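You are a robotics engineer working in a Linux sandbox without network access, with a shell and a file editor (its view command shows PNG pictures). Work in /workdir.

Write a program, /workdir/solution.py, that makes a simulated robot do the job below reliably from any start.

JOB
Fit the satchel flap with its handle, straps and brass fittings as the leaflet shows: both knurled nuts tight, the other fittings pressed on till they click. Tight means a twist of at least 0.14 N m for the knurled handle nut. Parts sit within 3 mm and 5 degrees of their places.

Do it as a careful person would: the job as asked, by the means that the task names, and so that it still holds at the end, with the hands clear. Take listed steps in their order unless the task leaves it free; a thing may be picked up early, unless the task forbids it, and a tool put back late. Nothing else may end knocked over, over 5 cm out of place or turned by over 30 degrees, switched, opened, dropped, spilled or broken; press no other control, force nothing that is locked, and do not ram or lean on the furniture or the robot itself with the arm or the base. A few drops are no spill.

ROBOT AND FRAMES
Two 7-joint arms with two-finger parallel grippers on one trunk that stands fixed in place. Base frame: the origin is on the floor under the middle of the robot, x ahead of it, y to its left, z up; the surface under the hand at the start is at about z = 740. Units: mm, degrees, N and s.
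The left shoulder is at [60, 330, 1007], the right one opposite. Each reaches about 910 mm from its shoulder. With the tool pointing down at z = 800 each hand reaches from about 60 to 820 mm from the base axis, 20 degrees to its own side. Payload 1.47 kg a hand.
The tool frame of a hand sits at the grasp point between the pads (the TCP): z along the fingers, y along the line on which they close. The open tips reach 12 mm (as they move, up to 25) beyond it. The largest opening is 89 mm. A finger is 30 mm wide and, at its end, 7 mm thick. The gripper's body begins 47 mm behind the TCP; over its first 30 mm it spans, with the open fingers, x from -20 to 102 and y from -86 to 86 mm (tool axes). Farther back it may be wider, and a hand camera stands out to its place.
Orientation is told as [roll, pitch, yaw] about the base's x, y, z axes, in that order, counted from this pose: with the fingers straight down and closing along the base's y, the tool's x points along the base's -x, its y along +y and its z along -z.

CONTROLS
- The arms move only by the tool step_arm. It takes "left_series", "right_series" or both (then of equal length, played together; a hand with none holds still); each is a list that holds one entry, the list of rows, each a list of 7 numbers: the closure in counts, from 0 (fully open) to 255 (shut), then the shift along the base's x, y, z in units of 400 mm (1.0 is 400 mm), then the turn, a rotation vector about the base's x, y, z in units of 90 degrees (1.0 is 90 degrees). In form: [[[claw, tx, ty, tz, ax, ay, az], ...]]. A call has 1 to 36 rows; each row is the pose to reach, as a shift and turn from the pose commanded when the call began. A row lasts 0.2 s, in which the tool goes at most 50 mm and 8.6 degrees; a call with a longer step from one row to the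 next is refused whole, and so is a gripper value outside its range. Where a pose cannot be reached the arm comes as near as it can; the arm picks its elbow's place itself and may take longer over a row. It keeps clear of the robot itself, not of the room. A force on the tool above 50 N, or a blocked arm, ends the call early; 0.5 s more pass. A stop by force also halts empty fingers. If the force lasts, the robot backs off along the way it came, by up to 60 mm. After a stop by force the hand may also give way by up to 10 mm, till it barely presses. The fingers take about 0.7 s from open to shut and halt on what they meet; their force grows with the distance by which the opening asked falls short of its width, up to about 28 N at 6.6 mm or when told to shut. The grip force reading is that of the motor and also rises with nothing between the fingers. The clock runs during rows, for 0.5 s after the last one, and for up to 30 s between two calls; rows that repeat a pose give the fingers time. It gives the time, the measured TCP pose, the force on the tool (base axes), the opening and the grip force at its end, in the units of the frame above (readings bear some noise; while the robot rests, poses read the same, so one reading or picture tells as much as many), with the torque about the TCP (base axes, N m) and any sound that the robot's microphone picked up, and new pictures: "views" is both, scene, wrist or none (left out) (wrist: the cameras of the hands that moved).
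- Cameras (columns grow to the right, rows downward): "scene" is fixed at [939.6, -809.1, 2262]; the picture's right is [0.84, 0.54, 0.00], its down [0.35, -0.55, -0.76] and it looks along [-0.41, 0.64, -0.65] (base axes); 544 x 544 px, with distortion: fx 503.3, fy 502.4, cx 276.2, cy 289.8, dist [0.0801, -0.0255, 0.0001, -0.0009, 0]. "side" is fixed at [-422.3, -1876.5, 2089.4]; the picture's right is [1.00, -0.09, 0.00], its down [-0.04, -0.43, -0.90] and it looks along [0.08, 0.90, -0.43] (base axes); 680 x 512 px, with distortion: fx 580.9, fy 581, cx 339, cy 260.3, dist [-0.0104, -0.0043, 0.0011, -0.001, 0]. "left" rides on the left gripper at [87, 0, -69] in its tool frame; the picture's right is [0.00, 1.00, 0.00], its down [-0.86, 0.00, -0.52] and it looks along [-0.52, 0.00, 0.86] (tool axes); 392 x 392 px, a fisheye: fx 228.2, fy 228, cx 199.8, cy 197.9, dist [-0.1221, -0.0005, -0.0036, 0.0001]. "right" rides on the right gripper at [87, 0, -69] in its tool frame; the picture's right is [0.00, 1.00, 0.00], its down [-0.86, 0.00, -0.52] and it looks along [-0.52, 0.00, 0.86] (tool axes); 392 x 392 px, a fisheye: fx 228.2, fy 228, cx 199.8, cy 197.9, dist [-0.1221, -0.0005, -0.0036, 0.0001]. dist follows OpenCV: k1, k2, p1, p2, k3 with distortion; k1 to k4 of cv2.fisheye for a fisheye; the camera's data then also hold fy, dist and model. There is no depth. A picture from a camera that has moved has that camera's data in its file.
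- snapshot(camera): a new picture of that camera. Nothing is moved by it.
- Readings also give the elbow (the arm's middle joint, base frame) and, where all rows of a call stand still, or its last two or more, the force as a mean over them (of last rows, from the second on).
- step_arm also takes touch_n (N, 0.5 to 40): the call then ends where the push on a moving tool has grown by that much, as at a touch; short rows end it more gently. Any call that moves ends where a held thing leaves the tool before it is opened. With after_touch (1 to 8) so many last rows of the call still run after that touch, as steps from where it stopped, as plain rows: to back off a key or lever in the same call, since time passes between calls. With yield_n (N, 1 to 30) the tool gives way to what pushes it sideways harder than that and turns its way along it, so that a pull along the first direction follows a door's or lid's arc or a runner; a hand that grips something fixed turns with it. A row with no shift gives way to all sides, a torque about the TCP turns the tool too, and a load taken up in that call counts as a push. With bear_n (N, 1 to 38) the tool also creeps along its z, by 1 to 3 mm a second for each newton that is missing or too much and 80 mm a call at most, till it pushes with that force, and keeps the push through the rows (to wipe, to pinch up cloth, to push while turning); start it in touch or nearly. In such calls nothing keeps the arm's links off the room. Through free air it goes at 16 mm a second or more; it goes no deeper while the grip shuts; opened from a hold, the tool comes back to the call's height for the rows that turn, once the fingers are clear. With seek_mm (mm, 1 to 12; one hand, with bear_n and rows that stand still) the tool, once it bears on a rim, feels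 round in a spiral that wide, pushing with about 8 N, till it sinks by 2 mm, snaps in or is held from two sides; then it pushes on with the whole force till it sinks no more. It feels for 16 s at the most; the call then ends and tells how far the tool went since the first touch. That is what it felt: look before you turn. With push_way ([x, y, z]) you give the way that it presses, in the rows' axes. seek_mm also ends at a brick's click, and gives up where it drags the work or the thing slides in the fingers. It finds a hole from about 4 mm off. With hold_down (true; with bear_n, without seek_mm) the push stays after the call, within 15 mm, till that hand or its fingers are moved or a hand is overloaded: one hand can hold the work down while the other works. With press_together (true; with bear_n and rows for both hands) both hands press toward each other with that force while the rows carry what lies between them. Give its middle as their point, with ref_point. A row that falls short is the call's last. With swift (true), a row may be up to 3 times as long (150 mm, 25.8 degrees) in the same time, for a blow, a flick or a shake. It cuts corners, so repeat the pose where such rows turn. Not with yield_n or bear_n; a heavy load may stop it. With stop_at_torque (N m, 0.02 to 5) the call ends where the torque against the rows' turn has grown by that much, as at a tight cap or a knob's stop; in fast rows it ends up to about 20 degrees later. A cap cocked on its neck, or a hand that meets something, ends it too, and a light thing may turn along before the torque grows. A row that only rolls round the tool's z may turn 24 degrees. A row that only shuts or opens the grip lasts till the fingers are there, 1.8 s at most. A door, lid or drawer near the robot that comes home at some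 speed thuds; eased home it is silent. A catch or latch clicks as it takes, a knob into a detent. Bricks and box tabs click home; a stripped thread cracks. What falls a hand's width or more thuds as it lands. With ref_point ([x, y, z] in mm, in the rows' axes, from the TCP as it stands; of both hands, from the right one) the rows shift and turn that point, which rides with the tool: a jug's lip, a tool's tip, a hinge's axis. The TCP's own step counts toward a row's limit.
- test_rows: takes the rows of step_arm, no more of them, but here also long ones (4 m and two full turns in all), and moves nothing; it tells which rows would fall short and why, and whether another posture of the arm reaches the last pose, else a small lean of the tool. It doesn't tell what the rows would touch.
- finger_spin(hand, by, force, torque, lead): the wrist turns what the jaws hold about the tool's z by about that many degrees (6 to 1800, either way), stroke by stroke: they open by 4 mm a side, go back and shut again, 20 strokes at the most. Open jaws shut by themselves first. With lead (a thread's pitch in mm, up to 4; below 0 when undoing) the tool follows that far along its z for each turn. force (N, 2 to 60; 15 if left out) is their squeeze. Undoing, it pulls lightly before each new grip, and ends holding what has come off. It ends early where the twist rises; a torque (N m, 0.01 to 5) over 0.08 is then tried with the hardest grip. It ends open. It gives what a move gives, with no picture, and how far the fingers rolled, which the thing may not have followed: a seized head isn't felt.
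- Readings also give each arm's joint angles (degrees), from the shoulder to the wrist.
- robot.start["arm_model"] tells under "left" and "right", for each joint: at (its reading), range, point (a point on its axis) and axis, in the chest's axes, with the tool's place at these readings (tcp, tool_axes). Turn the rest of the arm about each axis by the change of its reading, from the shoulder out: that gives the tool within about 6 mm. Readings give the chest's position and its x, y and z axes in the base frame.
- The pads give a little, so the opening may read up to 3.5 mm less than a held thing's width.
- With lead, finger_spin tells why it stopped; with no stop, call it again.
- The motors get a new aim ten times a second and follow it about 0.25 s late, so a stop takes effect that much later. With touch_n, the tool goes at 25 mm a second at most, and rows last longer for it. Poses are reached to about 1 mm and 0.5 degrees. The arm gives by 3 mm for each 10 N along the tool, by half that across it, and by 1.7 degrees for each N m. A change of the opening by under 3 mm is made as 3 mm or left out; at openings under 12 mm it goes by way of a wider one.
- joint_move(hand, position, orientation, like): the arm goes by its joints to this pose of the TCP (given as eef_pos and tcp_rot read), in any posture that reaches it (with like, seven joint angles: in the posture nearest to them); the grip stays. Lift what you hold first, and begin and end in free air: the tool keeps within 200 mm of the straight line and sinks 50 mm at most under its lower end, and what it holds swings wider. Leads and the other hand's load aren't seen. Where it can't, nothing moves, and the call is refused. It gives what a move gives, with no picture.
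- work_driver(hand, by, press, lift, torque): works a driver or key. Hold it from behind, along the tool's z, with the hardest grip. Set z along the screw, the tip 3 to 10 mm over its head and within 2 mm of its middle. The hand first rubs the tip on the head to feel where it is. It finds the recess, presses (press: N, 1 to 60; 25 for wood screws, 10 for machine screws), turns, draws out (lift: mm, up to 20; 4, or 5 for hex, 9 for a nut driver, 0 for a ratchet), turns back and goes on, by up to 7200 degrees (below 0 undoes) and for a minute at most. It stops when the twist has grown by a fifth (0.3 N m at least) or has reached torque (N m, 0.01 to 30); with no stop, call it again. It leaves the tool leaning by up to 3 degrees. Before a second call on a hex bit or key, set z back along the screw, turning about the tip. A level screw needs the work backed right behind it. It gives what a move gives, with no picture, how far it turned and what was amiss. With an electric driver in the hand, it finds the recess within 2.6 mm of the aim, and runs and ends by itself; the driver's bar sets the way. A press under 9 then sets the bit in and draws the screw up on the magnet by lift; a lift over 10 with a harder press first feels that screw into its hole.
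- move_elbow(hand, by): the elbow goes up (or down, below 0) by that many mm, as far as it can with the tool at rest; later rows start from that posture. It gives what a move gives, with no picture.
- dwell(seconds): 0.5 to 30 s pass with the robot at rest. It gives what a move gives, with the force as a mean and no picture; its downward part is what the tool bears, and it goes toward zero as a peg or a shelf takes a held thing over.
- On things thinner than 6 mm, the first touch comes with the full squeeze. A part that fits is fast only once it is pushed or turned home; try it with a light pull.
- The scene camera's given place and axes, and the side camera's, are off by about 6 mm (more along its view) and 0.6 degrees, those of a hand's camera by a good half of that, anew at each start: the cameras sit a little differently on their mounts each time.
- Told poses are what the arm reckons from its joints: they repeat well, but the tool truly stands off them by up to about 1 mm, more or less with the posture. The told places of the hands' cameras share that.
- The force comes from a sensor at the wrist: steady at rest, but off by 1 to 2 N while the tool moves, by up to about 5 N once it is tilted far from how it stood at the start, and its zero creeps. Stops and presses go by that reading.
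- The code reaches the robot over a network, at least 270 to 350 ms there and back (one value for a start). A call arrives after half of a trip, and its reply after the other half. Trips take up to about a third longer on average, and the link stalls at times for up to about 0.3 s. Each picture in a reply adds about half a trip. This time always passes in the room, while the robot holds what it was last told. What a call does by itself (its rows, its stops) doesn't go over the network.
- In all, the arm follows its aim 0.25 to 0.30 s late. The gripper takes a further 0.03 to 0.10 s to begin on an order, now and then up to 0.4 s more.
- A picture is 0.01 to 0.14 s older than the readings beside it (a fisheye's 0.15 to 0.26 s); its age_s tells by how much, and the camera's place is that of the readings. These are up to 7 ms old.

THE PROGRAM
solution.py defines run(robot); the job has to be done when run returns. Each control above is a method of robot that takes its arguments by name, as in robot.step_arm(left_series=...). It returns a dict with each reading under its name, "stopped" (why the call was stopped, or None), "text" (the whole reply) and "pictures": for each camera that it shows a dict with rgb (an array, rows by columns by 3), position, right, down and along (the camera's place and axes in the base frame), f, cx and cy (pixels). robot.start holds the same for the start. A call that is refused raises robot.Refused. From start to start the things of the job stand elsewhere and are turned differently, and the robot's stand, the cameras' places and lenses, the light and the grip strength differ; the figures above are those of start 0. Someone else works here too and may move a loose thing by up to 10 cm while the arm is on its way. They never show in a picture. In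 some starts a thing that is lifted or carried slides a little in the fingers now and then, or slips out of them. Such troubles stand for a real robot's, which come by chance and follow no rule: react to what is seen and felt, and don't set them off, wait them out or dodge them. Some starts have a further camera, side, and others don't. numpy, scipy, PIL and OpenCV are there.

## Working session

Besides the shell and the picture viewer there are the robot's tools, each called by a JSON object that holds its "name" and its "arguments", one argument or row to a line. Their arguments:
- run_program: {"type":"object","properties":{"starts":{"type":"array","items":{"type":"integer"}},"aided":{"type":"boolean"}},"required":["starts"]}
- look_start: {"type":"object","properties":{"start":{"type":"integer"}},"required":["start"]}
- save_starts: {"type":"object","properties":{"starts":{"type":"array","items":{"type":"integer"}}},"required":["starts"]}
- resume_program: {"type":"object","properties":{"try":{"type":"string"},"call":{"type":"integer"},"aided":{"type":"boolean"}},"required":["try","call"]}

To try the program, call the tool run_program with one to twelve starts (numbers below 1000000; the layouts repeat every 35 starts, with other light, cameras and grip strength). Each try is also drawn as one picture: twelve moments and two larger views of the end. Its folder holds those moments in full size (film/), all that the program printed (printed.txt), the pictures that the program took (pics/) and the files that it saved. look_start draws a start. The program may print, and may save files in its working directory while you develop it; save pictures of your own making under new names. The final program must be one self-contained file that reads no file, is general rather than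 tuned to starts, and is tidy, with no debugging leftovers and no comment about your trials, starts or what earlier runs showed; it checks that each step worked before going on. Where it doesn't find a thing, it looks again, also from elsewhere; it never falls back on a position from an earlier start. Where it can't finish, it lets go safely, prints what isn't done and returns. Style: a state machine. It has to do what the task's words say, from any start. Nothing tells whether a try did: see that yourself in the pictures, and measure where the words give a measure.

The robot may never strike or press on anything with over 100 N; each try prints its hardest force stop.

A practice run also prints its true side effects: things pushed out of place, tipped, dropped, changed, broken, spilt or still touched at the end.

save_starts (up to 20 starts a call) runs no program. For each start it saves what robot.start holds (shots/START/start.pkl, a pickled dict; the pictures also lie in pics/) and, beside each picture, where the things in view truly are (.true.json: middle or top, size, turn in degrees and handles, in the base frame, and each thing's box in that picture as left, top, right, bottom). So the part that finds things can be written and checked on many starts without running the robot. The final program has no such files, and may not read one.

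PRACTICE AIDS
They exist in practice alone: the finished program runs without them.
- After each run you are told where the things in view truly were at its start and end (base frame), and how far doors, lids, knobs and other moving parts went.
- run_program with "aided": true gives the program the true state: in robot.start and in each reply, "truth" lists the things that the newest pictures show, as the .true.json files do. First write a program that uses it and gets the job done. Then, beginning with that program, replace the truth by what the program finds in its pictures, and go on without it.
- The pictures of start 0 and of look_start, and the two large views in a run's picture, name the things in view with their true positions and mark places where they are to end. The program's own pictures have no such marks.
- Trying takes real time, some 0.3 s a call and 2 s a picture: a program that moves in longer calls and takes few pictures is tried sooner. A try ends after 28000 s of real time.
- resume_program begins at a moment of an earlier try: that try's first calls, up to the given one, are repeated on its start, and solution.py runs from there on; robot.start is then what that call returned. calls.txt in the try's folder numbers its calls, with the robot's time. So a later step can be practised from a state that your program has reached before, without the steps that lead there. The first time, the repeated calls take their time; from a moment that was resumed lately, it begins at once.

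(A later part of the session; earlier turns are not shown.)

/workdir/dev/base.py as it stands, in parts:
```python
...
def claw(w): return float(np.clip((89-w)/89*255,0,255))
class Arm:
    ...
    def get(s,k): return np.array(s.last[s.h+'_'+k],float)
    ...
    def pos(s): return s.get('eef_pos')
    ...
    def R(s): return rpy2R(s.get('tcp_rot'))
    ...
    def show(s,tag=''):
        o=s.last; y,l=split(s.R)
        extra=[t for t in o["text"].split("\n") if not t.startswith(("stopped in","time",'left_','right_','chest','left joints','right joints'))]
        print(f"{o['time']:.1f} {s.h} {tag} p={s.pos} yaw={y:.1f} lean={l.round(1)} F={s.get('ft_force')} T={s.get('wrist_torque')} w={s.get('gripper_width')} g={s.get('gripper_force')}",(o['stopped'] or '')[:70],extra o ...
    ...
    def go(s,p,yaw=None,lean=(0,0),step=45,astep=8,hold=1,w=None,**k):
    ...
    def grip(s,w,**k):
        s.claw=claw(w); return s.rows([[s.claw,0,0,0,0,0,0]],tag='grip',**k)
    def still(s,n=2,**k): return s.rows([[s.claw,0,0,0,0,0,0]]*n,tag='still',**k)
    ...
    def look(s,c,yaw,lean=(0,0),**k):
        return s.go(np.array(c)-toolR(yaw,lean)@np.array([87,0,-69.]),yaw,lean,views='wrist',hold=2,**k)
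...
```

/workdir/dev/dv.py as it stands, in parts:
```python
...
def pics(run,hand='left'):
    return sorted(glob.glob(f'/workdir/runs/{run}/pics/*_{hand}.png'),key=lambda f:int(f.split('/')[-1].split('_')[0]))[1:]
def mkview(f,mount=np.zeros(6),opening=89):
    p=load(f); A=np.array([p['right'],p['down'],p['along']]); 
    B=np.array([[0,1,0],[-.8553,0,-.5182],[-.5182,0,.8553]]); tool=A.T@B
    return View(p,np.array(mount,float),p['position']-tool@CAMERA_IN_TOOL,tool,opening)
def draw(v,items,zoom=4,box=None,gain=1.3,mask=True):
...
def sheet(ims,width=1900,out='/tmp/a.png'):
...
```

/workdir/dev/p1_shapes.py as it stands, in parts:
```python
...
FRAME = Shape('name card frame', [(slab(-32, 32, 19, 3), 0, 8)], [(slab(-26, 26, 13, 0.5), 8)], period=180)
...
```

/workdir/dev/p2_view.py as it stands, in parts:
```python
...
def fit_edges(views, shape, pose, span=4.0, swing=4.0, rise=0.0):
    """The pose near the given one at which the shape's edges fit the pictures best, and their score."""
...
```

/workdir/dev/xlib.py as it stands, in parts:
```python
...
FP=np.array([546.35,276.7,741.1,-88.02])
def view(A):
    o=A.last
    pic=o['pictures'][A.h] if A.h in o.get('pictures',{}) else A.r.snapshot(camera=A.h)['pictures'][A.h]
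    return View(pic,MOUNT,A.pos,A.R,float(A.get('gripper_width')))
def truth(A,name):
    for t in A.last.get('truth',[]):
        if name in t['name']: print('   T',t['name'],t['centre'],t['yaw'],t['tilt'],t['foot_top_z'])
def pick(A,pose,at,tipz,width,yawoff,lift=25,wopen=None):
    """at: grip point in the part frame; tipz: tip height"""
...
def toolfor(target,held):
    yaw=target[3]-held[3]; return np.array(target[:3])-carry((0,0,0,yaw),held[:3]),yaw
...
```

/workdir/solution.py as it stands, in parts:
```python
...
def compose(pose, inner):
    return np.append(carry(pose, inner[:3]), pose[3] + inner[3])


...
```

{"name": "resume_program", "arguments": {
  "try": "012_start5",
  "call": 120,
  "aided": true
}}

```text
start 5: the program ran to its end; ended at 524 s after 74 calls; force stops 0; side effects: none; picture: runs/013_start5/film.png
truly, at the start (base frame, mm): satchel flap middle [546.0, 278.0, 753.0], turned -88.0 degrees; handle bar middle [511.0, 534.0, 756.0], turned -11.0 degrees; pointed strap middle [524.0, 592.0, 756.0], turned -101.0 degrees; pointed strap middle [535.0, 651.0, 756.0], turned -101.0 degrees; ring tab middle [611.0, 69.0, 758.0], turned 12.0 degrees; ring tab middle [624.0, 10.0, 758.0], turned 12.0 degrees; rolled handle middle [377.0, 321.0, 765.0], turned 92.0 degrees; knurled handle nut middle [456.0, 14.0, 748.0], turned -108.0 degrees; strap keeper middle [456.0, -135.0, 744.0], turned -7.0 degrees; knurled handle nut middle [431.0, -40.0, 748.0], turned 134.0 degrees; strap keeper middle [515.0, -183.0, 744.0], turned 139.0 degrees; rivet cap middle [324.0, 307.0, 745.0], turned -30.0 degrees; rivet cap middle [390.0, 104.0, 745.0], turned 8.0 degrees; rivet cap middle [391.0, 164.0, 745.0], turned 38.0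 degrees; rivet cap middle [511.0, 54.0, 745.0], turned 131.0 degrees; rivet cap middle [486.0, -39.0, 745.0], turned 60.0 degrees
truly, at the end (base frame, mm): satchel flap middle [549.0, 281.0, 753.0], turned -88.0 degrees; handle bar middle [619.0, 282.0, 747.0], turned -88.0 degrees; pointed strap middle [493.0, 195.0, 747.0], turned -89.0 degrees; pointed strap middle [487.0, 364.0, 747.0], turned -89.0 degrees; ring tab middle [622.0, 168.0, 753.0], turned -88.0 degrees; ring tab middle [616.0, 396.0, 753.0], turned 92.0 degrees; rolled handle middle [619.0, 283.0, 778.0], turned 91.0 degrees; knurled handle nut middle [621.0, 197.0, 765.0], turned 38.0 degrees; strap keeper middle [456.0, -135.0, 744.0], turned -7.0 degrees; knurled handle nut middle [431.0, -40.0, 748.0], turned 134.0 degrees; strap keeper middle [515.0, -183.0, 744.0], turned 139.0 degrees; rivet cap middle [551.0, 366.0, 754.0], turned -25.0 degrees; rivet cap middle [556.0, 196.0, 754.0], turned 14.0 degrees; rivet cap middle [519.0, 195.0, 754.0], turned 35.0 degrees; rivet cap middle [511.0, 54.0, 745.0], turned 131.0 degrees; rivet cap middle [486.0, -39.0, 745.0], turned 60.0 degrees
  0.    0.2 -26.8 180. ]
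seat z 775.8
480.7 left  p=[518.1 194.4 777.2] yaw=179.9 lean=[0.1 0.1] F=[ 0.2 -1.5  0.8] T=[ 0.08 -0.02  0.01] w=14.1 g=27.9 stopped in row 8 (left hand): the force on the tool changed by as much 
   T rivet cap [519.0, 194.0, 755.0] 38.0 0 [750.0, 760.0] aim [517.8 195. ]
483.0 left 8 p=[518.3 194.  776. ] yaw=179.9 lean=[0. 0.] F=[-2.5 -1.6  6.6] T=[0.11 0.05 0.03] w=14.1 g=27.5  ['heard: snap']
   T rivet cap [519.0, 194.0, 754.0] 38.0 0 [749.0, 759.0] aim [517.8 195. ]
485.3 left 16 p=[519.2 193.9 774.3] yaw=179.9 lean=[-0.  -0.1] F=[-4.9 -0.2 14.8] T=[0.11 0.16 0.03] w=14.1 g=27.7  
   T rivet cap [519.0, 194.0, 754.0] 36.0 0 [749.0, 759.0] aim [517.8 195. ]
487.5 left 24 p=[519.5 193.8 774.2] yaw=179.9 lean=[ 0.1 -0.1] F=[-8.3  1.8 24.2] T=[0.17 0.32 0.01] w=14.1 g=27.6  
   T rivet cap [519.0, 194.0, 754.0] 35.0 0 [749.0, 759.0] aim [517.8 195. ]
489.8 left 32 p=[519.9 193.8 774.1] yaw=180.0 lean=[ 0.1 -0. ] F=[-11.5   2.9  30.4] T=[0.27 0.35 0.02] w=13.4 g=28.7  
   T rivet cap [520.0, 194.0, 754.0] 35.0 0 [749.0, 759.0] aim [517.8 195. ]
   T rivet cap [519.0, 194.0, 754.0] 35.0 0 [749.0, 759.0] aim [517.8 195. ]
   T satchel flap [549.0, 280.0, 753.0] -88.0 0 [740.0, 765.0]
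held [ 1.000e-01  1.000e-01 -2.640e+01 -1.799e+02]
seat z 775.4
511.1 left  p=[550.3 367.1 781.7] yaw=179.9 lean=[0. 0.] F=[ 0.5 -1.5  0.5] T=[0.14 0.03 0.  ] w=13.4 g=27.9 stopped in row 5 (left hand): the force on the tool changed by as much 
   T rivet cap [550.0, 367.0, 761.0] -29.0 0 [756.0, 766.0] aim [549.8 367. ]
513.5 left 8 p=[550.9 365.8 776.2] yaw=179.9 lean=[-0.  -0.1] F=[-1.4 -2.5  7.6] T=[0.12 0.1  0.  ] w=13.4 g=28.0  
   T rivet cap [551.0, 366.0, 755.0] -29.0 0 [750.0, 760.0] aim [549.8 367. ]
515.7 left 16 p=[551.5 365.6 774.2] yaw=179.7 lean=[-0.1 -0.2] F=[-4.8 -3.9 16.8] T=[ 0.03  0.19 -0.06] w=13.4 g=28.6  ['heard: snap']
   T rivet cap [551.0, 366.0, 754.0] -26.0 0 [749.0, 759.0] aim [549.8 367. ]
517.9 left 24 p=[551.7 365.6 774.1] yaw=179.7 lean=[-0.1 -0.2] F=[-6.2 -3.  22.4] T=[-0.01  0.29 -0.04] w=13.4 g=28.0  
   T rivet cap [551.0, 366.0, 754.0] -25.0 0 [749.0, 759.0] aim [549.8 367. ]
520.1 left 32 p=[552.  365.7 774.1] yaw=179.7 lean=[-0.1 -0.1] F=[-10.   -3.4  30.7] T=[ 0.    0.41 -0.06] w=13.4 g=28.5  
   T rivet cap [551.0, 366.0, 754.0] -25.0 0 [749.0, 759.0] aim [549.8 367. ]
   T rivet cap [551.0, 366.0, 754.0] -25.0 0 [749.0, 759.0] aim [549.8 367. ]
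   T satchel flap [549.0, 281.0, 753.0] -88.0 0 [740.0, 765.0]
```

```bash
cd /workdir; cat runs/013_start5/printed.txt | cut -c1-260 | sed 's/stopped in row/STOP/; s/(left hand): the force on the tool changed by as much//' | head -70
```

```text
held [   1.88    0.28  -25.4  -179.91]
408.1 left  p=[488.1 363.5 774.5] yaw=-178.5 lean=[-0.1 -0. ] F=[0.3 0.1 0.8] T=[0.05 0.01 0.02] w=22.1 g=28.2 STOP 9  
   T pointed strap [486.0, 363.0, 751.0] -89.0 0 [749.0, 753.0] aim [485.8 362.9]
held [   2.29   -0.26  -25.4  -180.01]
430.1 left  p=[493.5 193.6 774.2] yaw=-178.5 lean=[ 0.1 -0.1] F=[ 1.2 -0.3  1. ] T=[0.08 0.05 0.01] w=22.1 g=27.9 STOP 9  
   T pointed strap [491.0, 193.0, 751.0] -89.0 0 [748.0, 753.0] aim [490.8 193. ]
held [ 7.000e-01 -1.000e-01 -2.660e+01  1.799e+02]
seat z 775.6
450.2 left  p=[555.8 195.1 780.7] yaw=-179.9 lean=[-0.2 -0.1] F=[-0.4 -0.3  1.1] T=[0.13 0.06 0.01] w=13.4 g=27.9 STOP 6  
   T rivet cap [555.0, 195.0, 759.0] 9.0 1 [754.0, 764.0] aim [554.8 194.9]
452.6 left 8 p=[556.  194.9 776.5] yaw=-179.9 lean=[-0.2 -0.1] F=[-3.5  0.6  8.7] T=[0.16 0.14 0.01] w=13.4 g=28.4  
   T rivet cap [555.0, 195.0, 755.0] 9.0 1 [750.0, 760.0] aim [554.8 194.9]
454.9 left 16 p=[556.4 195.1 774.3] yaw=-179.9 lean=[-0.1 -0.2] F=[-5.9  2.2 15.7] T=[ 0.19  0.19 -0.02] w=13.4 g=28.2  ['heard: snap']
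   T rivet cap [555.0, 195.0, 754.0] 13.0 0 [749.0, 759.0] aim [554.8 194.9]
457.1 left 24 p=[556.6 195.  774.3] yaw=-179.9 lean=[-0.1 -0.2] F=[-9.9  3.3 24.3] T=[ 0.23  0.37 -0.01] w=13.4 g=28.0  
   T rivet cap [556.0, 195.0, 754.0] 13.0 0 [749.0, 759.0] aim [554.8 194.9]
459.4 left 32 p=[557.2 194.7 774.1] yaw=-179.9 lean=[-0.1 -0.1] F=[-14.1   4.6  32.2] T=[ 0.24  0.45 -0.01] w=13.4 g=27.3  
   T rivet cap [556.0, 195.0, 754.0] 14.0 0 [749.0, 759.0] aim [554.8 194.9]
   T rivet cap [556.0, 195.0, 754.0] 14.0 0 [749.0, 759.0] aim [554.8 194.9]
   T satchel flap [548.0, 280.0, 753.0] -88.0 0 [740.0, 765.0]
held [  0.    0.2 -26.8 180. ]
seat z 775.8
480.7 left  p=[518.1 194.4 777.2] yaw=179.9 lean=[0.1 0.1] F=[ 0.2 -1.5  0.8] T=[ 0.08 -0.02  0.01] w=14.1 g=27.9 STOP 8  
   T rivet cap [519.0, 194.0, 755.0] 38.0 0 [750.0, 760.0] aim [517.8 195. ]
483.0 left 8 p=[518.3 194.  776. ] yaw=179.9 lean=[0. 0.] F=[-2.5 -1.6  6.6] T=[0.11 0.05 0.03] w=14.1 g=27.5  ['heard: snap']
   T rivet cap [519.0, 194.0, 754.0] 38.0 0 [749.0, 759.0] aim [517.8 195. ]
485.3 left 16 p=[519.2 193.9 774.3] yaw=179.9 lean=[-0.  -0.1] F=[-4.9 -0.2 14.8] T=[0.11 0.16 0.03] w=14.1 g=27.7  
   T rivet cap [519.0, 194.0, 754.0] 36.0 0 [749.0, 759.0] aim [517.8 195. ]
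487.5 left 24 p=[519.5 193.8 774.2] yaw=179.9 lean=[ 0.1 -0.1] F=[-8.3  1.8 24.2] T=[0.17 0.32 0.01] w=14.1 g=27.6  
   T rivet cap [519.0, 194.0, 754.0] 35.0 0 [749.0, 759.0] aim [517.8 195. ]
489.8 left 32 p=[519.9 193.8 774.1] yaw=180.0 lean=[ 0.1 -0. ] F=[-11.5   2.9  30.4] T=[0.27 0.35 0.02] w=13.4 g=28.7  
   T rivet cap [520.0, 194.0, 754.0] 35.0 0 [749.0, 759.0] aim [517.8 195. ]
   T rivet cap [519.0, 194.0, 754.0] 35.0 0 [749.0, 759.0] aim [517.8 195. ]
   T satchel flap [549.0, 280.0, 753.0] -88.0 0 [740.0, 765.0]
held [ 1.000e-01  1.000e-01 -2.640e+01 -1.799e+02]
seat z 775.4
511.1 left  p=[550.3 367.1 781.7] yaw=179.9 lean=[0. 0.] F=[ 0.5 -1.5  0.5] T=[0.14 0.03 0.  ] w=13.4 g=27.9 STOP 5  
   T rivet cap [550.0, 367.0, 761.0] -29.0 0 [756.0, 766.0] aim [549.8 367. ]
513.5 left 8 p=[550.9 365.8 776.2] yaw=179.9 lean=[-0.  -0.1] F=[-1.4 -2.5  7.6] T=[0.12 0.1  0.  ] w=13.4 g=28.0  
   T rivet cap [551.0, 366.0, 755.0] -29.0 0 [750.0, 760.0] aim [549.8 367. ]
515.7 left 16 p=[551.5 365.6 774.2] yaw=179.7 lean=[-0.1 -0.2] F=[-4.8 -3.9 16.8] T=[ 0.03  0.19 -0.06] w=13.4 g=28.6  ['heard: snap']
   T rivet cap [551.0, 366.0, 754.0] -26.0 0 [749.0, 759.0] aim [549.8 367. ]
517.9 left 24 p=[551.7 365.6 774.1] yaw=179.7 lean=[-0.1 -0.2] F=[-6.2 -3.  22.4] T=[-0.01  0.29 -0.04] w=13.4 g=28.0  
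   T rivet cap [551.0, 366.0, 754.0] -25.0 0 [749.0, 759.0] aim [549.8 367. ]
520.1 left 32 p=[552.  365.7 774.1] yaw=179.7 lean=[-0.1 -0.1] F=[-10.   -3.4  30.7] T=[ 0.    0.41 -0.06] w=13.4 g=28.5  
   T rivet cap [551.0, 366.0, 754.0] -25.0 0 [749.0, 759.0] aim [549.8 367. ]
   T rivet cap [551.0, 366.0, 754.0] -25.0 0 [749.0, 759.0] aim [549.8 367. ]
   T satchel flap [549.0, 281.0, 753.0] -88.0 0 [740.0, 765.0]
```

```bash
cd /workdir/dev; cat > e12.py <<'EOF'
FP[:]=[548.7,280.6,741,-88.4]
def near(L,name,p):
    for t in L.last.get('truth',[]):
        if name in t['name'] and np.hypot(*(np.array(t['centre'][:2])-p[:2]))<25: print('   T',t['name'],t['centre'],t['yaw'],t['tilt'],t['foot_top_z'],'aim',np.round(p[:2],1))
def fit(L,name,pose,t,z,tip,w,yo,fs=(8,14,20,28)):
    held=pick(L,np.array(pose),(0,0),tip,w,yo); held[1]=0;held[3]=-yo
    tgt=compose(FP,np.array(t)); tgt[2]=z
    p,yaw=toolfor(tgt,held)
    L.go([*L.pos[:2],850]); L.go([*p[:2],850],yaw); L.go(p+[0,0,14],yaw,views='wrist',hold=2); print(name,'seat z',p[2],L.get('gripper_width'))
    L.go(p+[0,0,-2],yaw,step=2,touch_n=3,views='wrist'); L.show(); near(L,name,tgt)
    for f in fs:
        L.still(6,bear_n=f,views='wrist'); L.show(f); near(L,name,tgt)
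        if 'snap' in L.last['text']: break
    L.grip(w+10); L.go(p+[0,0,60],yaw,views='wrist'); near(L,name,tgt); truth(L,'flap')
def run(robot):
    L=Arm(robot,'left'); L.verbose=False; R=Arm(robot,'right'); R.verbose=False;L.claw=claw(26)
    R.look([690,-150,900],180); t=[t for t in R.last['truth'] if 'frame' in t['name']][0]; print(t)
    fp=np.array([*t['centre'][:2],740,t['yaw']])
    held=pick(R,fp,(0,0),741.5,38,0 if 90<fp[3]%360<270 else 180); R.show()
    R.go([620,-150,800],180); R.go([580,-110,800],180);R.go([580,-110,760],180,step=3,touch_n=3); R.grip(52); R.go([580,-110,900],180,views='wrist'); truth(R,'frame')
    R.go([350,-400,1000],180)
    fit(L,'cap',(511,54,740,0),(-118,70,0,0),753,741.5,14,180)
    fit(L,'keeper',(455.4,-136.3,740,-6.75),(85,-72,0,0),745,744.8,12,180)
    fit(L,'keeper',(515,-183,740,139),(-85,-72,0,0),745,744.8,12,0)
    fit(L,'frame',(580,-110,740,0),(0,-5,0,0),745,742.5,38,180)
    fit(L,'lock',(340.66,90.74,740,5.2),(0,-72,0,0),745,742.5,30,180)
EOF
cat base.py p[0-9]_*.py xlib.py e12.py > ../solution.py; tail -1 ../runs/013_start5/calls.txt
cat > /workdir/dev/pr.sh <<'EOF'
#!/bin/bash
d=$(ls -d /workdir/runs/* | tail -1); [ -n "$1" ] && d=$(ls -d /workdir/runs/$1*)
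cat $d/printed.txt | sed 's/stopped in row/STOP/; s/(left hand): the force on the tool changed by as much//' | cut -c1-${2:-220}
EOF
chmod +x /workdir/dev/pr.sh
```

```text
194 523.9 s step_arm
```

{"name": "resume_program", "arguments": {
  "try": "013_start5",
  "call": 194,
  "aided": true
}}

```text
start 5: the program crashed; ended at 528 s after 1 calls; force stops 0; side effects: none; picture: runs/014_start5/film.png
truly, at the start (base frame, mm): satchel flap middle [546.0, 278.0, 753.0], turned -88.0 degrees; handle bar middle [511.0, 534.0, 756.0], turned -11.0 degrees; pointed strap middle [524.0, 592.0, 756.0], turned -101.0 degrees; pointed strap middle [535.0, 651.0, 756.0], turned -101.0 degrees; ring tab middle [611.0, 69.0, 758.0], turned 12.0 degrees; ring tab middle [624.0, 10.0, 758.0], turned 12.0 degrees; rolled handle middle [377.0, 321.0, 765.0], turned 92.0 degrees; knurled handle nut middle [456.0, 14.0, 748.0], turned -108.0 degrees; strap keeper middle [456.0, -135.0, 744.0], turned -7.0 degrees; knurled handle nut middle [431.0, -40.0, 748.0], turned 134.0 degrees; strap keeper middle [515.0, -183.0, 744.0], turned 139.0 degrees; rivet cap middle [324.0, 307.0, 745.0], turned -30.0 degrees; rivet cap middle [390.0, 104.0, 745.0], turned 8.0 degrees; rivet cap middle [391.0, 164.0, 745.0], turned 38.0 degrees; rivet cap middle [511.0, 54.0, 745.0], turned 131.0 degrees; rivet cap middle [486.0, -39.0, 745.0], turned 60.0 degrees
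truly, at the end (base frame, mm): satchel flap middle [549.0, 281.0, 753.0], turned -88.0 degrees; handle bar middle [619.0, 282.0, 747.0], turned -88.0 degrees; pointed strap middle [493.0, 195.0, 747.0], turned -89.0 degrees; pointed strap middle [487.0, 364.0, 747.0], turned -89.0 degrees; ring tab middle [622.0, 168.0, 753.0], turned -88.0 degrees; ring tab middle [616.0, 396.0, 753.0], turned 92.0 degrees; rolled handle middle [619.0, 283.0, 778.0], turned 91.0 degrees; knurled handle nut middle [621.0, 197.0, 765.0], turned 38.0 degrees; strap keeper middle [456.0, -135.0, 744.0], turned -7.0 degrees; knurled handle nut middle [431.0, -40.0, 748.0], turned 134.0 degrees; strap keeper middle [515.0, -183.0, 744.0], turned 139.0 degrees; rivet cap middle [551.0, 366.0, 754.0], turned -25.0 degrees; rivet cap middle [556.0, 196.0, 754.0], turned 14.0 degrees; rivet cap middle [519.0, 195.0, 754.0], turned 35.0 degrees; rivet cap middle [511.0, 54.0, 745.0], turned 131.0 degrees; rivet cap middle [486.0, -39.0, 745.0], turned 60.0 degrees
Traceback (most recent call last):
  File "solution.py", line 354, in run
    R.look([690,-150,900],180); t=[t for t in R.last['truth'] if 'frame' in t['name']][0]; print(t)
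                                  ~~~~~~~~~~~~~~~~~~~~~~~~~~~~~~~~~~~~~~~~~~~~~~~~~~~~^^^
IndexError: list index out of range
```

```bash
/workdir/dev/pr.sh | head -32
```

```text
Traceback (most recent call last):
  File "solution.py", line 354, in run
    R.look([690,-150,900],180); t=[t for t in R.last['truth'] if 'frame' in t['name']][0]; print(t)
                                  ~~~~~~~~~~~~~~~~~~~~~~~~~~~~~~~~~~~~~~~~~~~~~~~~~~~~^^^
IndexError: list index out of range
```

```bash
cd /workdir/dev; ls ../runs/014_start5/pics; cat > /tmp/t.py <<'EOF'
exec(open('/workdir/dev/dv.py').read())
f=sorted(glob.glob('/workdir/runs/014_start5/pics/*_right.png'))[-1]
v=mkview(f)
p,s=fit_edges([v],FRAME,(710,-150,740,0),span=14,swing=90); print(p,s)
sheet([draw(v,[(FRAME,p)],zoom=2),draw(v,[(FRAME,p)],zoom=8,box='auto')])
EOF
PYTHONPATH=/workdir/dev python /tmp/t.py
```

```text
237_left.json
237_left.png
238_right.json
238_right.pngTraceback (most recent call last):
  File "/tmp/t.py", line 1, in <module>
    exec(open('/workdir/dev/dv.py').read())
    ~~~~^^^^^^^^^^^^^^^^^^^^^^^^^^^^^^^^^^^
  File "<string>", line 5, in <module>
  File "<string>", line 7, in <module>
ModuleNotFoundError: No module named 'cv2'
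```

View /tmp/a.png

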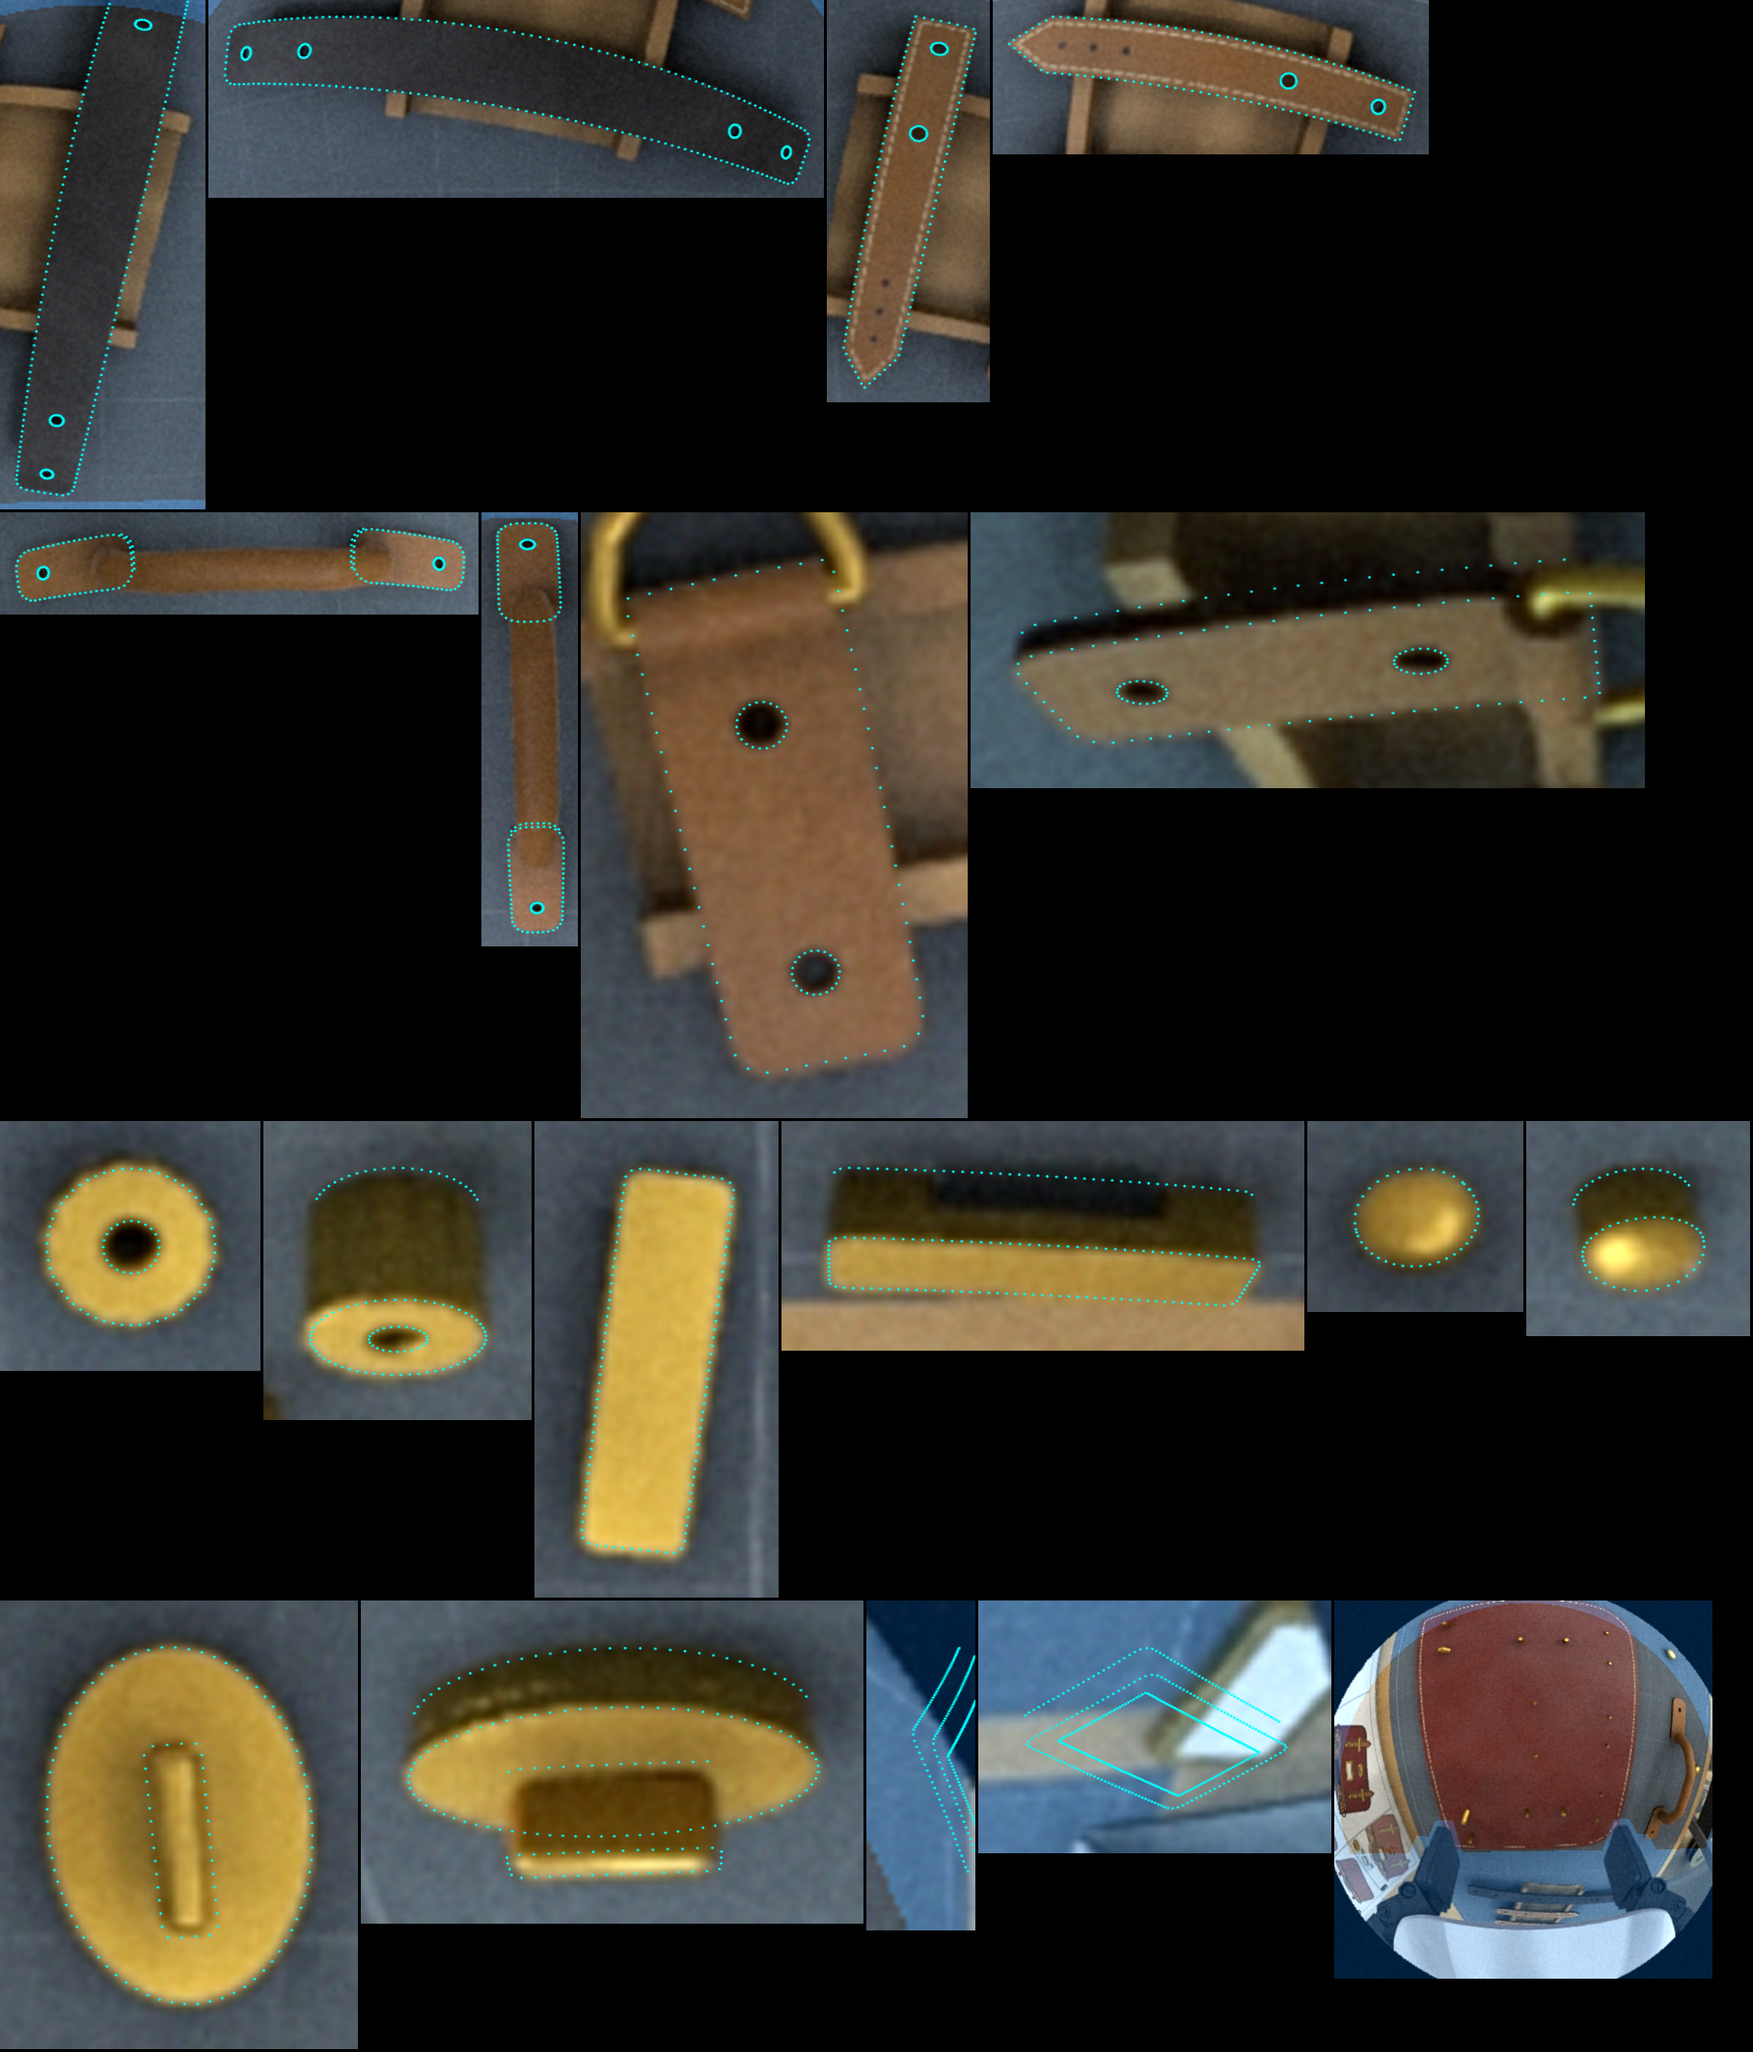

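```bash
cd /workdir/dev; sed -i '1i import sys; sys.path.insert(0,"/workdir/dev")' dv.py; python /tmp/t.py
```

```text
[ 704.94 -147.    740.     75.02] 0.6672052492067723
```

View /tmp/a.png

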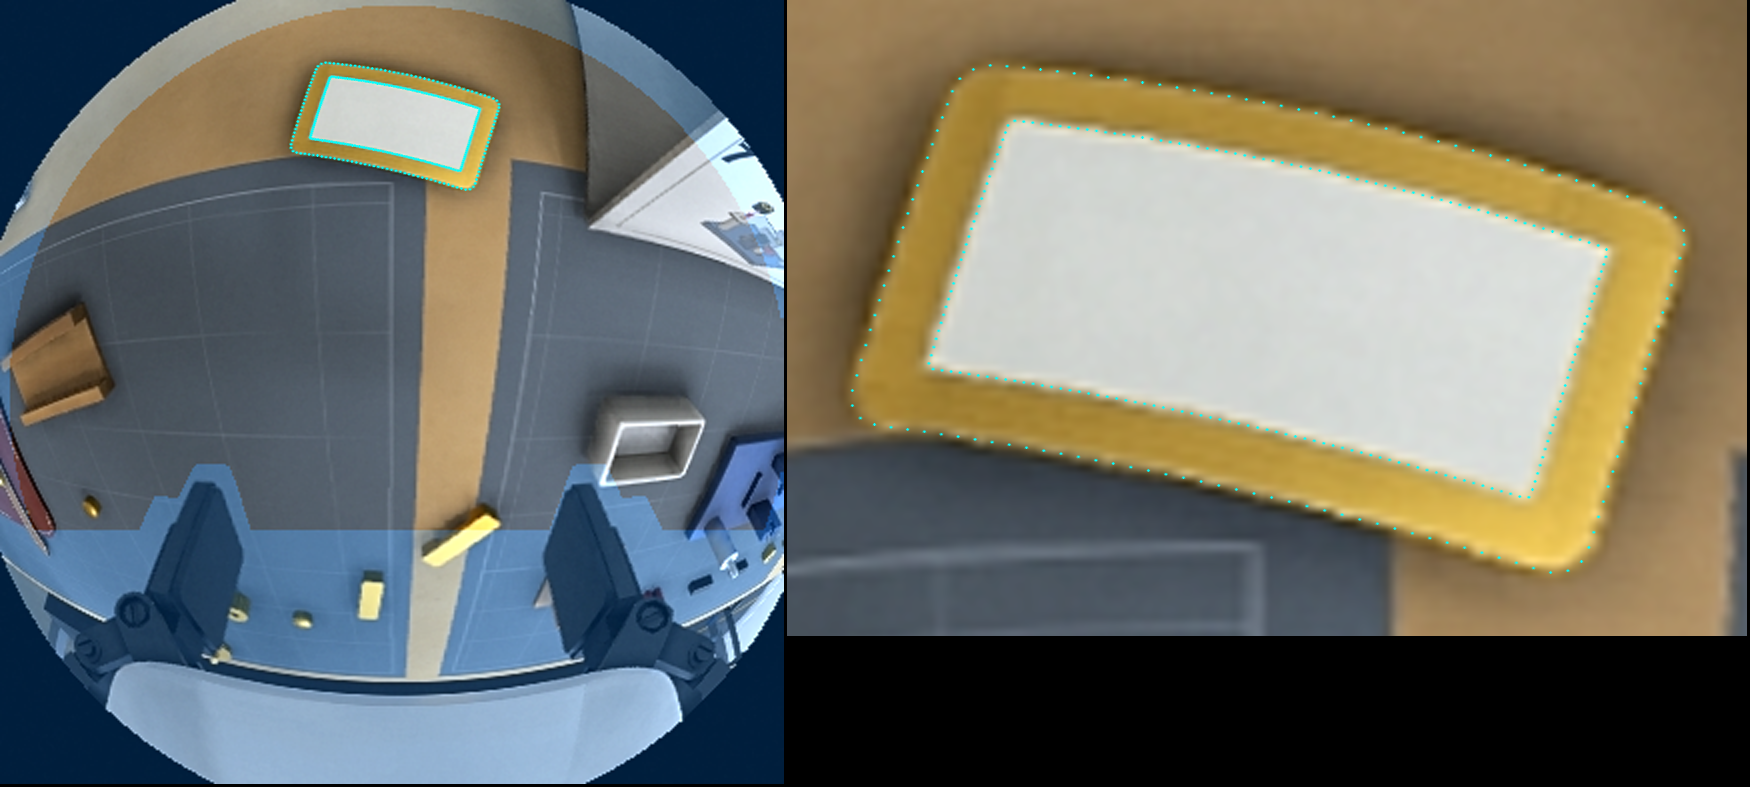

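```bash
cd /workdir/dev; python - <<'EOF'
s=open('e12.py').read()
s=s.replace("""    R.look([690,-150,900],180); t=[t for t in R.last['truth'] if 'frame' in t['name']][0]; print(t)
    fp=np.array([*t['centre'][:2],740,t['yaw']])
""","""    fp=np.array([704.94,-147,740,75.02])
""").replace("0 if 90<fp[3]%360<270 else 180)","180,wopen=58)").replace("580,-110","585,-80")
s=s.replace("    fit(L,'frame',(585,-80,740,0)","    L.look([590,-80,880],180); fp,sc=fit_edges([view(L)],FRAME,(585,-80,740,0),span=8,swing=6); print(fp,sc)\n    fit(L,'frame',fp")
open('e12.py','w').write(s)
EOF
cat base.py p[0-9]_*.py xlib.py e12.py > ../solution.py
```

```text
(no output)
```

{"name": "resume_program", "arguments": {
  "try": "013_start5",
  "call": 194,
  "aided": true
}}

```text
start 5: the program ran to its end; ended at 712 s after 89 calls; force stops 0; side effects: none; picture: runs/015_start5/film.png
truly, at the start (base frame, mm): satchel flap middle [546.0, 278.0, 753.0], turned -88.0 degrees; handle bar middle [511.0, 534.0, 756.0], turned -11.0 degrees; pointed strap middle [524.0, 592.0, 756.0], turned -101.0 degrees; pointed strap middle [535.0, 651.0, 756.0], turned -101.0 degrees; ring tab middle [611.0, 69.0, 758.0], turned 12.0 degrees; ring tab middle [624.0, 10.0, 758.0], turned 12.0 degrees; rolled handle middle [377.0, 321.0, 765.0], turned 92.0 degrees; knurled handle nut middle [456.0, 14.0, 748.0], turned -108.0 degrees; strap keeper middle [456.0, -135.0, 744.0], turned -7.0 degrees; knurled handle nut middle [431.0, -40.0, 748.0], turned 134.0 degrees; strap keeper middle [515.0, -183.0, 744.0], turned 139.0 degrees; rivet cap middle [324.0, 307.0, 745.0], turned -30.0 degrees; rivet cap middle [390.0, 104.0, 745.0], turned 8.0 degrees; rivet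 cap middle [391.0, 164.0, 745.0], turned 38.0 degrees; rivet cap middle [511.0, 54.0, 745.0], turned 131.0 degrees; rivet cap middle [486.0, -39.0, 745.0], turned 60.0 degrees
truly, at the end (base frame, mm): satchel flap middle [551.0, 281.0, 753.0], turned -88.0 degrees; handle bar middle [621.0, 282.0, 747.0], turned -88.0 degrees; pointed strap middle [495.0, 195.0, 747.0], turned -89.0 degrees; pointed strap middle [490.0, 363.0, 747.0], turned -88.0 degrees; ring tab middle [624.0, 168.0, 753.0], turned -88.0 degrees; ring tab middle [618.0, 396.0, 753.0], turned 92.0 degrees; rolled handle middle [621.0, 283.0, 778.0], turned 91.0 degrees; knurled handle nut middle [623.0, 197.0, 765.0], turned 38.0 degrees; strap keeper middle [481.0, 194.0, 751.0], turned -88.0 degrees; knurled handle nut middle [431.0, -40.0, 748.0], turned 134.0 degrees; strap keeper middle [476.0, 363.0, 750.0], turned -89.0 degrees; rivet cap middle [553.0, 366.0, 754.0], turned -25.0 degrees; rivet cap middle [558.0, 196.0, 754.0], turned 14.0 degrees; rivet cap middle [521.0, 195.0, 754.0], turned 35.0 degrees; rivet cap middle [618.0, 400.0, 759.0], turned 44.0 degrees; rivet cap middle [486.0, -39.0, 745.0], turned 60.0 degrees
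6  
   T strap keeper [482.0, 193.0, 753.0] -89.0 1 [748.0, 758.0] aim [479.1 193.6]
   T strap keeper [480.0, 194.0, 751.0] -88.0 0 [746.0, 755.0] aim [479.1 193.6]
   T satchel flap [550.0, 281.0, 753.0] -88.0 0 [740.0, 765.0]
held [  0.81   0.44 -30.2    0.  ]
keeper seat z 775.2 12.2
637.4 left  p=[474.  364.4 779.5] yaw=-88.7 lean=[-0.   0.2] F=[ 0.2 -0.4  0.7] T=[0.07 0.01 0.01] w=12.2 g=27.9 stopped in row 7 (left hand): the force on the tool changed by as much 
   T strap keeper [474.0, 364.0, 754.0] -89.0 1 [749.0, 759.0] aim [474.4 363.6]
639.7 left 8 p=[475.6 364.5 778.9] yaw=-88.6 lean=[-0.1  0.1] F=[-0.3 -0.6  6.1] T=[0.03 0.02 0.  ] w=12.2 g=27.9  
   T strap keeper [475.0, 364.0, 753.0] -89.0 1 [749.0, 758.0] aim [474.4 363.6]
641.9 left 14 p=[475.7 364.  775. ] yaw=-88.6 lean=[-0.1 -0.1] F=[-3.5 -0.9 14.6] T=[0.08 0.09 0.02] w=12.2 g=27.9  ['heard: snap']
   T strap keeper [476.0, 363.0, 750.0] -89.0 0 [745.0, 754.0] aim [474.4 363.6]
   T strap keeper [476.0, 363.0, 750.0] -88.0 0 [745.0, 754.0] aim [474.4 363.6]
   T satchel flap [550.0, 281.0, 753.0] -88.0 0 [740.0, 765.0]
[584.34 -80.5  740.     0.  ] 0.5805373996454567
held [ 1.60e-01 -5.00e-01 -2.58e+01  1.80e+02]
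frame seat z 770.8 38.1
669.1 left  p=[544.  280.6 775. ] yaw=91.6 lean=[ 0.  -0.2] F=[1.  0.  0.6] T=[0.05 0.02 0.01] w=38.1 g=28.3 stopped in row 7 (left hand): the force on the tool changed by as much 
671.4 left 8 p=[545.1 280.6 771.7] yaw=91.6 lean=[ 0.1 -0.3] F=[-0.7  0.2  8. ] T=[0.08 0.07 0.01] w=38.1 g=27.9  
673.7 left 14 p=[545.1 280.7 770.8] yaw=91.5 lean=[ 0.1 -0.3] F=[-2.7  0.  13.1] T=[0.1  0.17 0.  ] w=38.1 g=28.2  ['heard: snap']
   T satchel flap [550.0, 280.0, 753.0] -88.0 0 [740.0, 765.0]
held [ 3.400e-01  3.000e-02 -2.670e+01  1.799e+02]
lock seat z 771.7 0.0
697.9 left  p=[477.1 278.2 774.1] yaw=91.8 lean=[-0.2  0.1] F=[ 0.3 -0.5  0.7] T=[0.09 0.04 0.01] w=0.0 g=22.6 stopped in row 8 (left hand): the force on the tool changed by as much 
700.2 left 8 p=[477.4 278.2 773.9] yaw=91.8 lean=[-0.2 -0. ] F=[-2.8 -1.2  7.7] T=[0.14 0.07 0.02] w=0.0 g=22.7  
702.7 left 14 p=[477.9 278.1 773.8] yaw=91.8 lean=[-0.2 -0. ] F=[-0.3 -1.4  6.3] T=[0.13 0.06 0.01] w=0.0 g=22.7  
705.0 left 20 p=[478.2 278.1 773.7] yaw=91.8 lean=[-0.1 -0.1] F=[-4.5 -0.9 19.8] T=[0.16 0.13 0.02] w=0.0 g=22.9  
707.1 left 28 p=[478.6 278.  773.7] yaw=91.8 lean=[ 0.  -0.1] F=[-12.9   0.3  34.6] T=[0.23 0.38 0.06] w=0.0 g=22.1  
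   T satchel flap [551.0, 281.0, 753.0] -88.0 0 [740.0, 765.0]
```

```bash
/workdir/dev/pr.sh | head -22
```

```text
held [  0.51  -0.34 -26.   180.12]
535.7 right  p=[ 704.8 -146.7  789.8] yaw=-105.0 lean=[-0.  -0.1] F=[ 0.1 -0.2 -0.7] T=[0.02 0.   0.01] w=38.1 g=27.6  
held [   0.2    0.   -26.8 -179.7]
cap seat z 779.8 14.1
570.3 left  p=[615.7 400.3 783.1] yaw=91.8 lean=[-0.1 -0. ] F=[ 0.5 -0.5  0.5] T=[ 0.11  0.03 -0.01] w=14.1 g=27.9 STOP 8  
   T rivet cap [615.0, 400.0, 762.0] 43.0 0 [757.0, 767.0] aim [615.4 400.5]
572.5 left 8 p=[616.  400.2 782.9] yaw=91.8 lean=[ 0.2 -0.1] F=[-2.   0.   6.3] T=[0.22 0.07 0.  ] w=14.1 g=28.3  
   T rivet cap [616.0, 400.0, 762.0] 43.0 0 [756.0, 767.0] aim [615.4 400.5]
574.8 left 14 p=[615.7 400.1 782.9] yaw=91.9 lean=[ 0.3 -0.2] F=[-5. -1. 14.] T=[0.26 0.12 0.03] w=14.1 g=28.0  
   T rivet cap [616.0, 400.0, 761.0] 43.0 0 [756.0, 766.0] aim [615.4 400.5]
577.1 left 20 p=[617.  400.1 782.3] yaw=91.9 lean=[ 0.4 -0.2] F=[-7.1 -2.  20.5] T=[0.34 0.25 0.04] w=14.1 g=27.3  
   T rivet cap [617.0, 400.0, 761.0] 43.0 0 [756.0, 766.0] aim [615.4 400.5]
579.4 left 28 p=[617.4 399.8 782. ] yaw=91.9 lean=[ 0.7 -0.3] F=[-10.3  -1.9  28. ] T=[0.45 0.31 0.02] w=14.1 g=27.8  
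   T rivet cap [617.0, 400.0, 761.0] 43.0 1 [755.0, 766.0] aim [615.4 400.5]
   T rivet cap [617.0, 401.0, 759.0] 43.0 0 [754.0, 764.0] aim [615.4 400.5]
   T satchel flap [550.0, 281.0, 753.0] -89.0 0 [740.0, 765.0]
held [  -0.37   -0.24  -29.3  -180.15]
keeper seat z 774.3 12.2
603.9 left  p=[479.7 193.9 778. ] yaw=91.7 lean=[0.2 0.1] F=[ 0.4 -0.4  1.1] T=[0.08 0.02 0.01] w=12.2 g=28.1 STOP 7  
   T strap keeper [479.0, 193.0, 753.0] -88.0 1 [749.0, 758.0] aim [479.1 193.6]
606.1 left 8 p=[480.  193.8 777.8] yaw=91.8 lean=[0.4 0. ] F=[-0.8  1.2  5.9] T=[0.17 0.08 0.02] w=12.2 g=27.3  
   T strap keeper [480.0, 193.0, 753.0] -88.0 1 [748.0, 758.0] aim [479.1 193.6]
```

```bash
cd /workdir/dev; python - <<'EOF'
exec(open('dv.py').read())
fs=pics('015_start5'); print(len(fs))
ims=[cv2.resize(np.array(Image.open(f))[:,:,:3],None,fx=1.2,fy=1.2,interpolation=cv2.INTER_CUBIC) for f in [fs[i] for i in (0,1,7,8,9,-14,-13,-9,-8,-7,-6,-1)]]
sheet(ims)
EOF
```

```text
37
```

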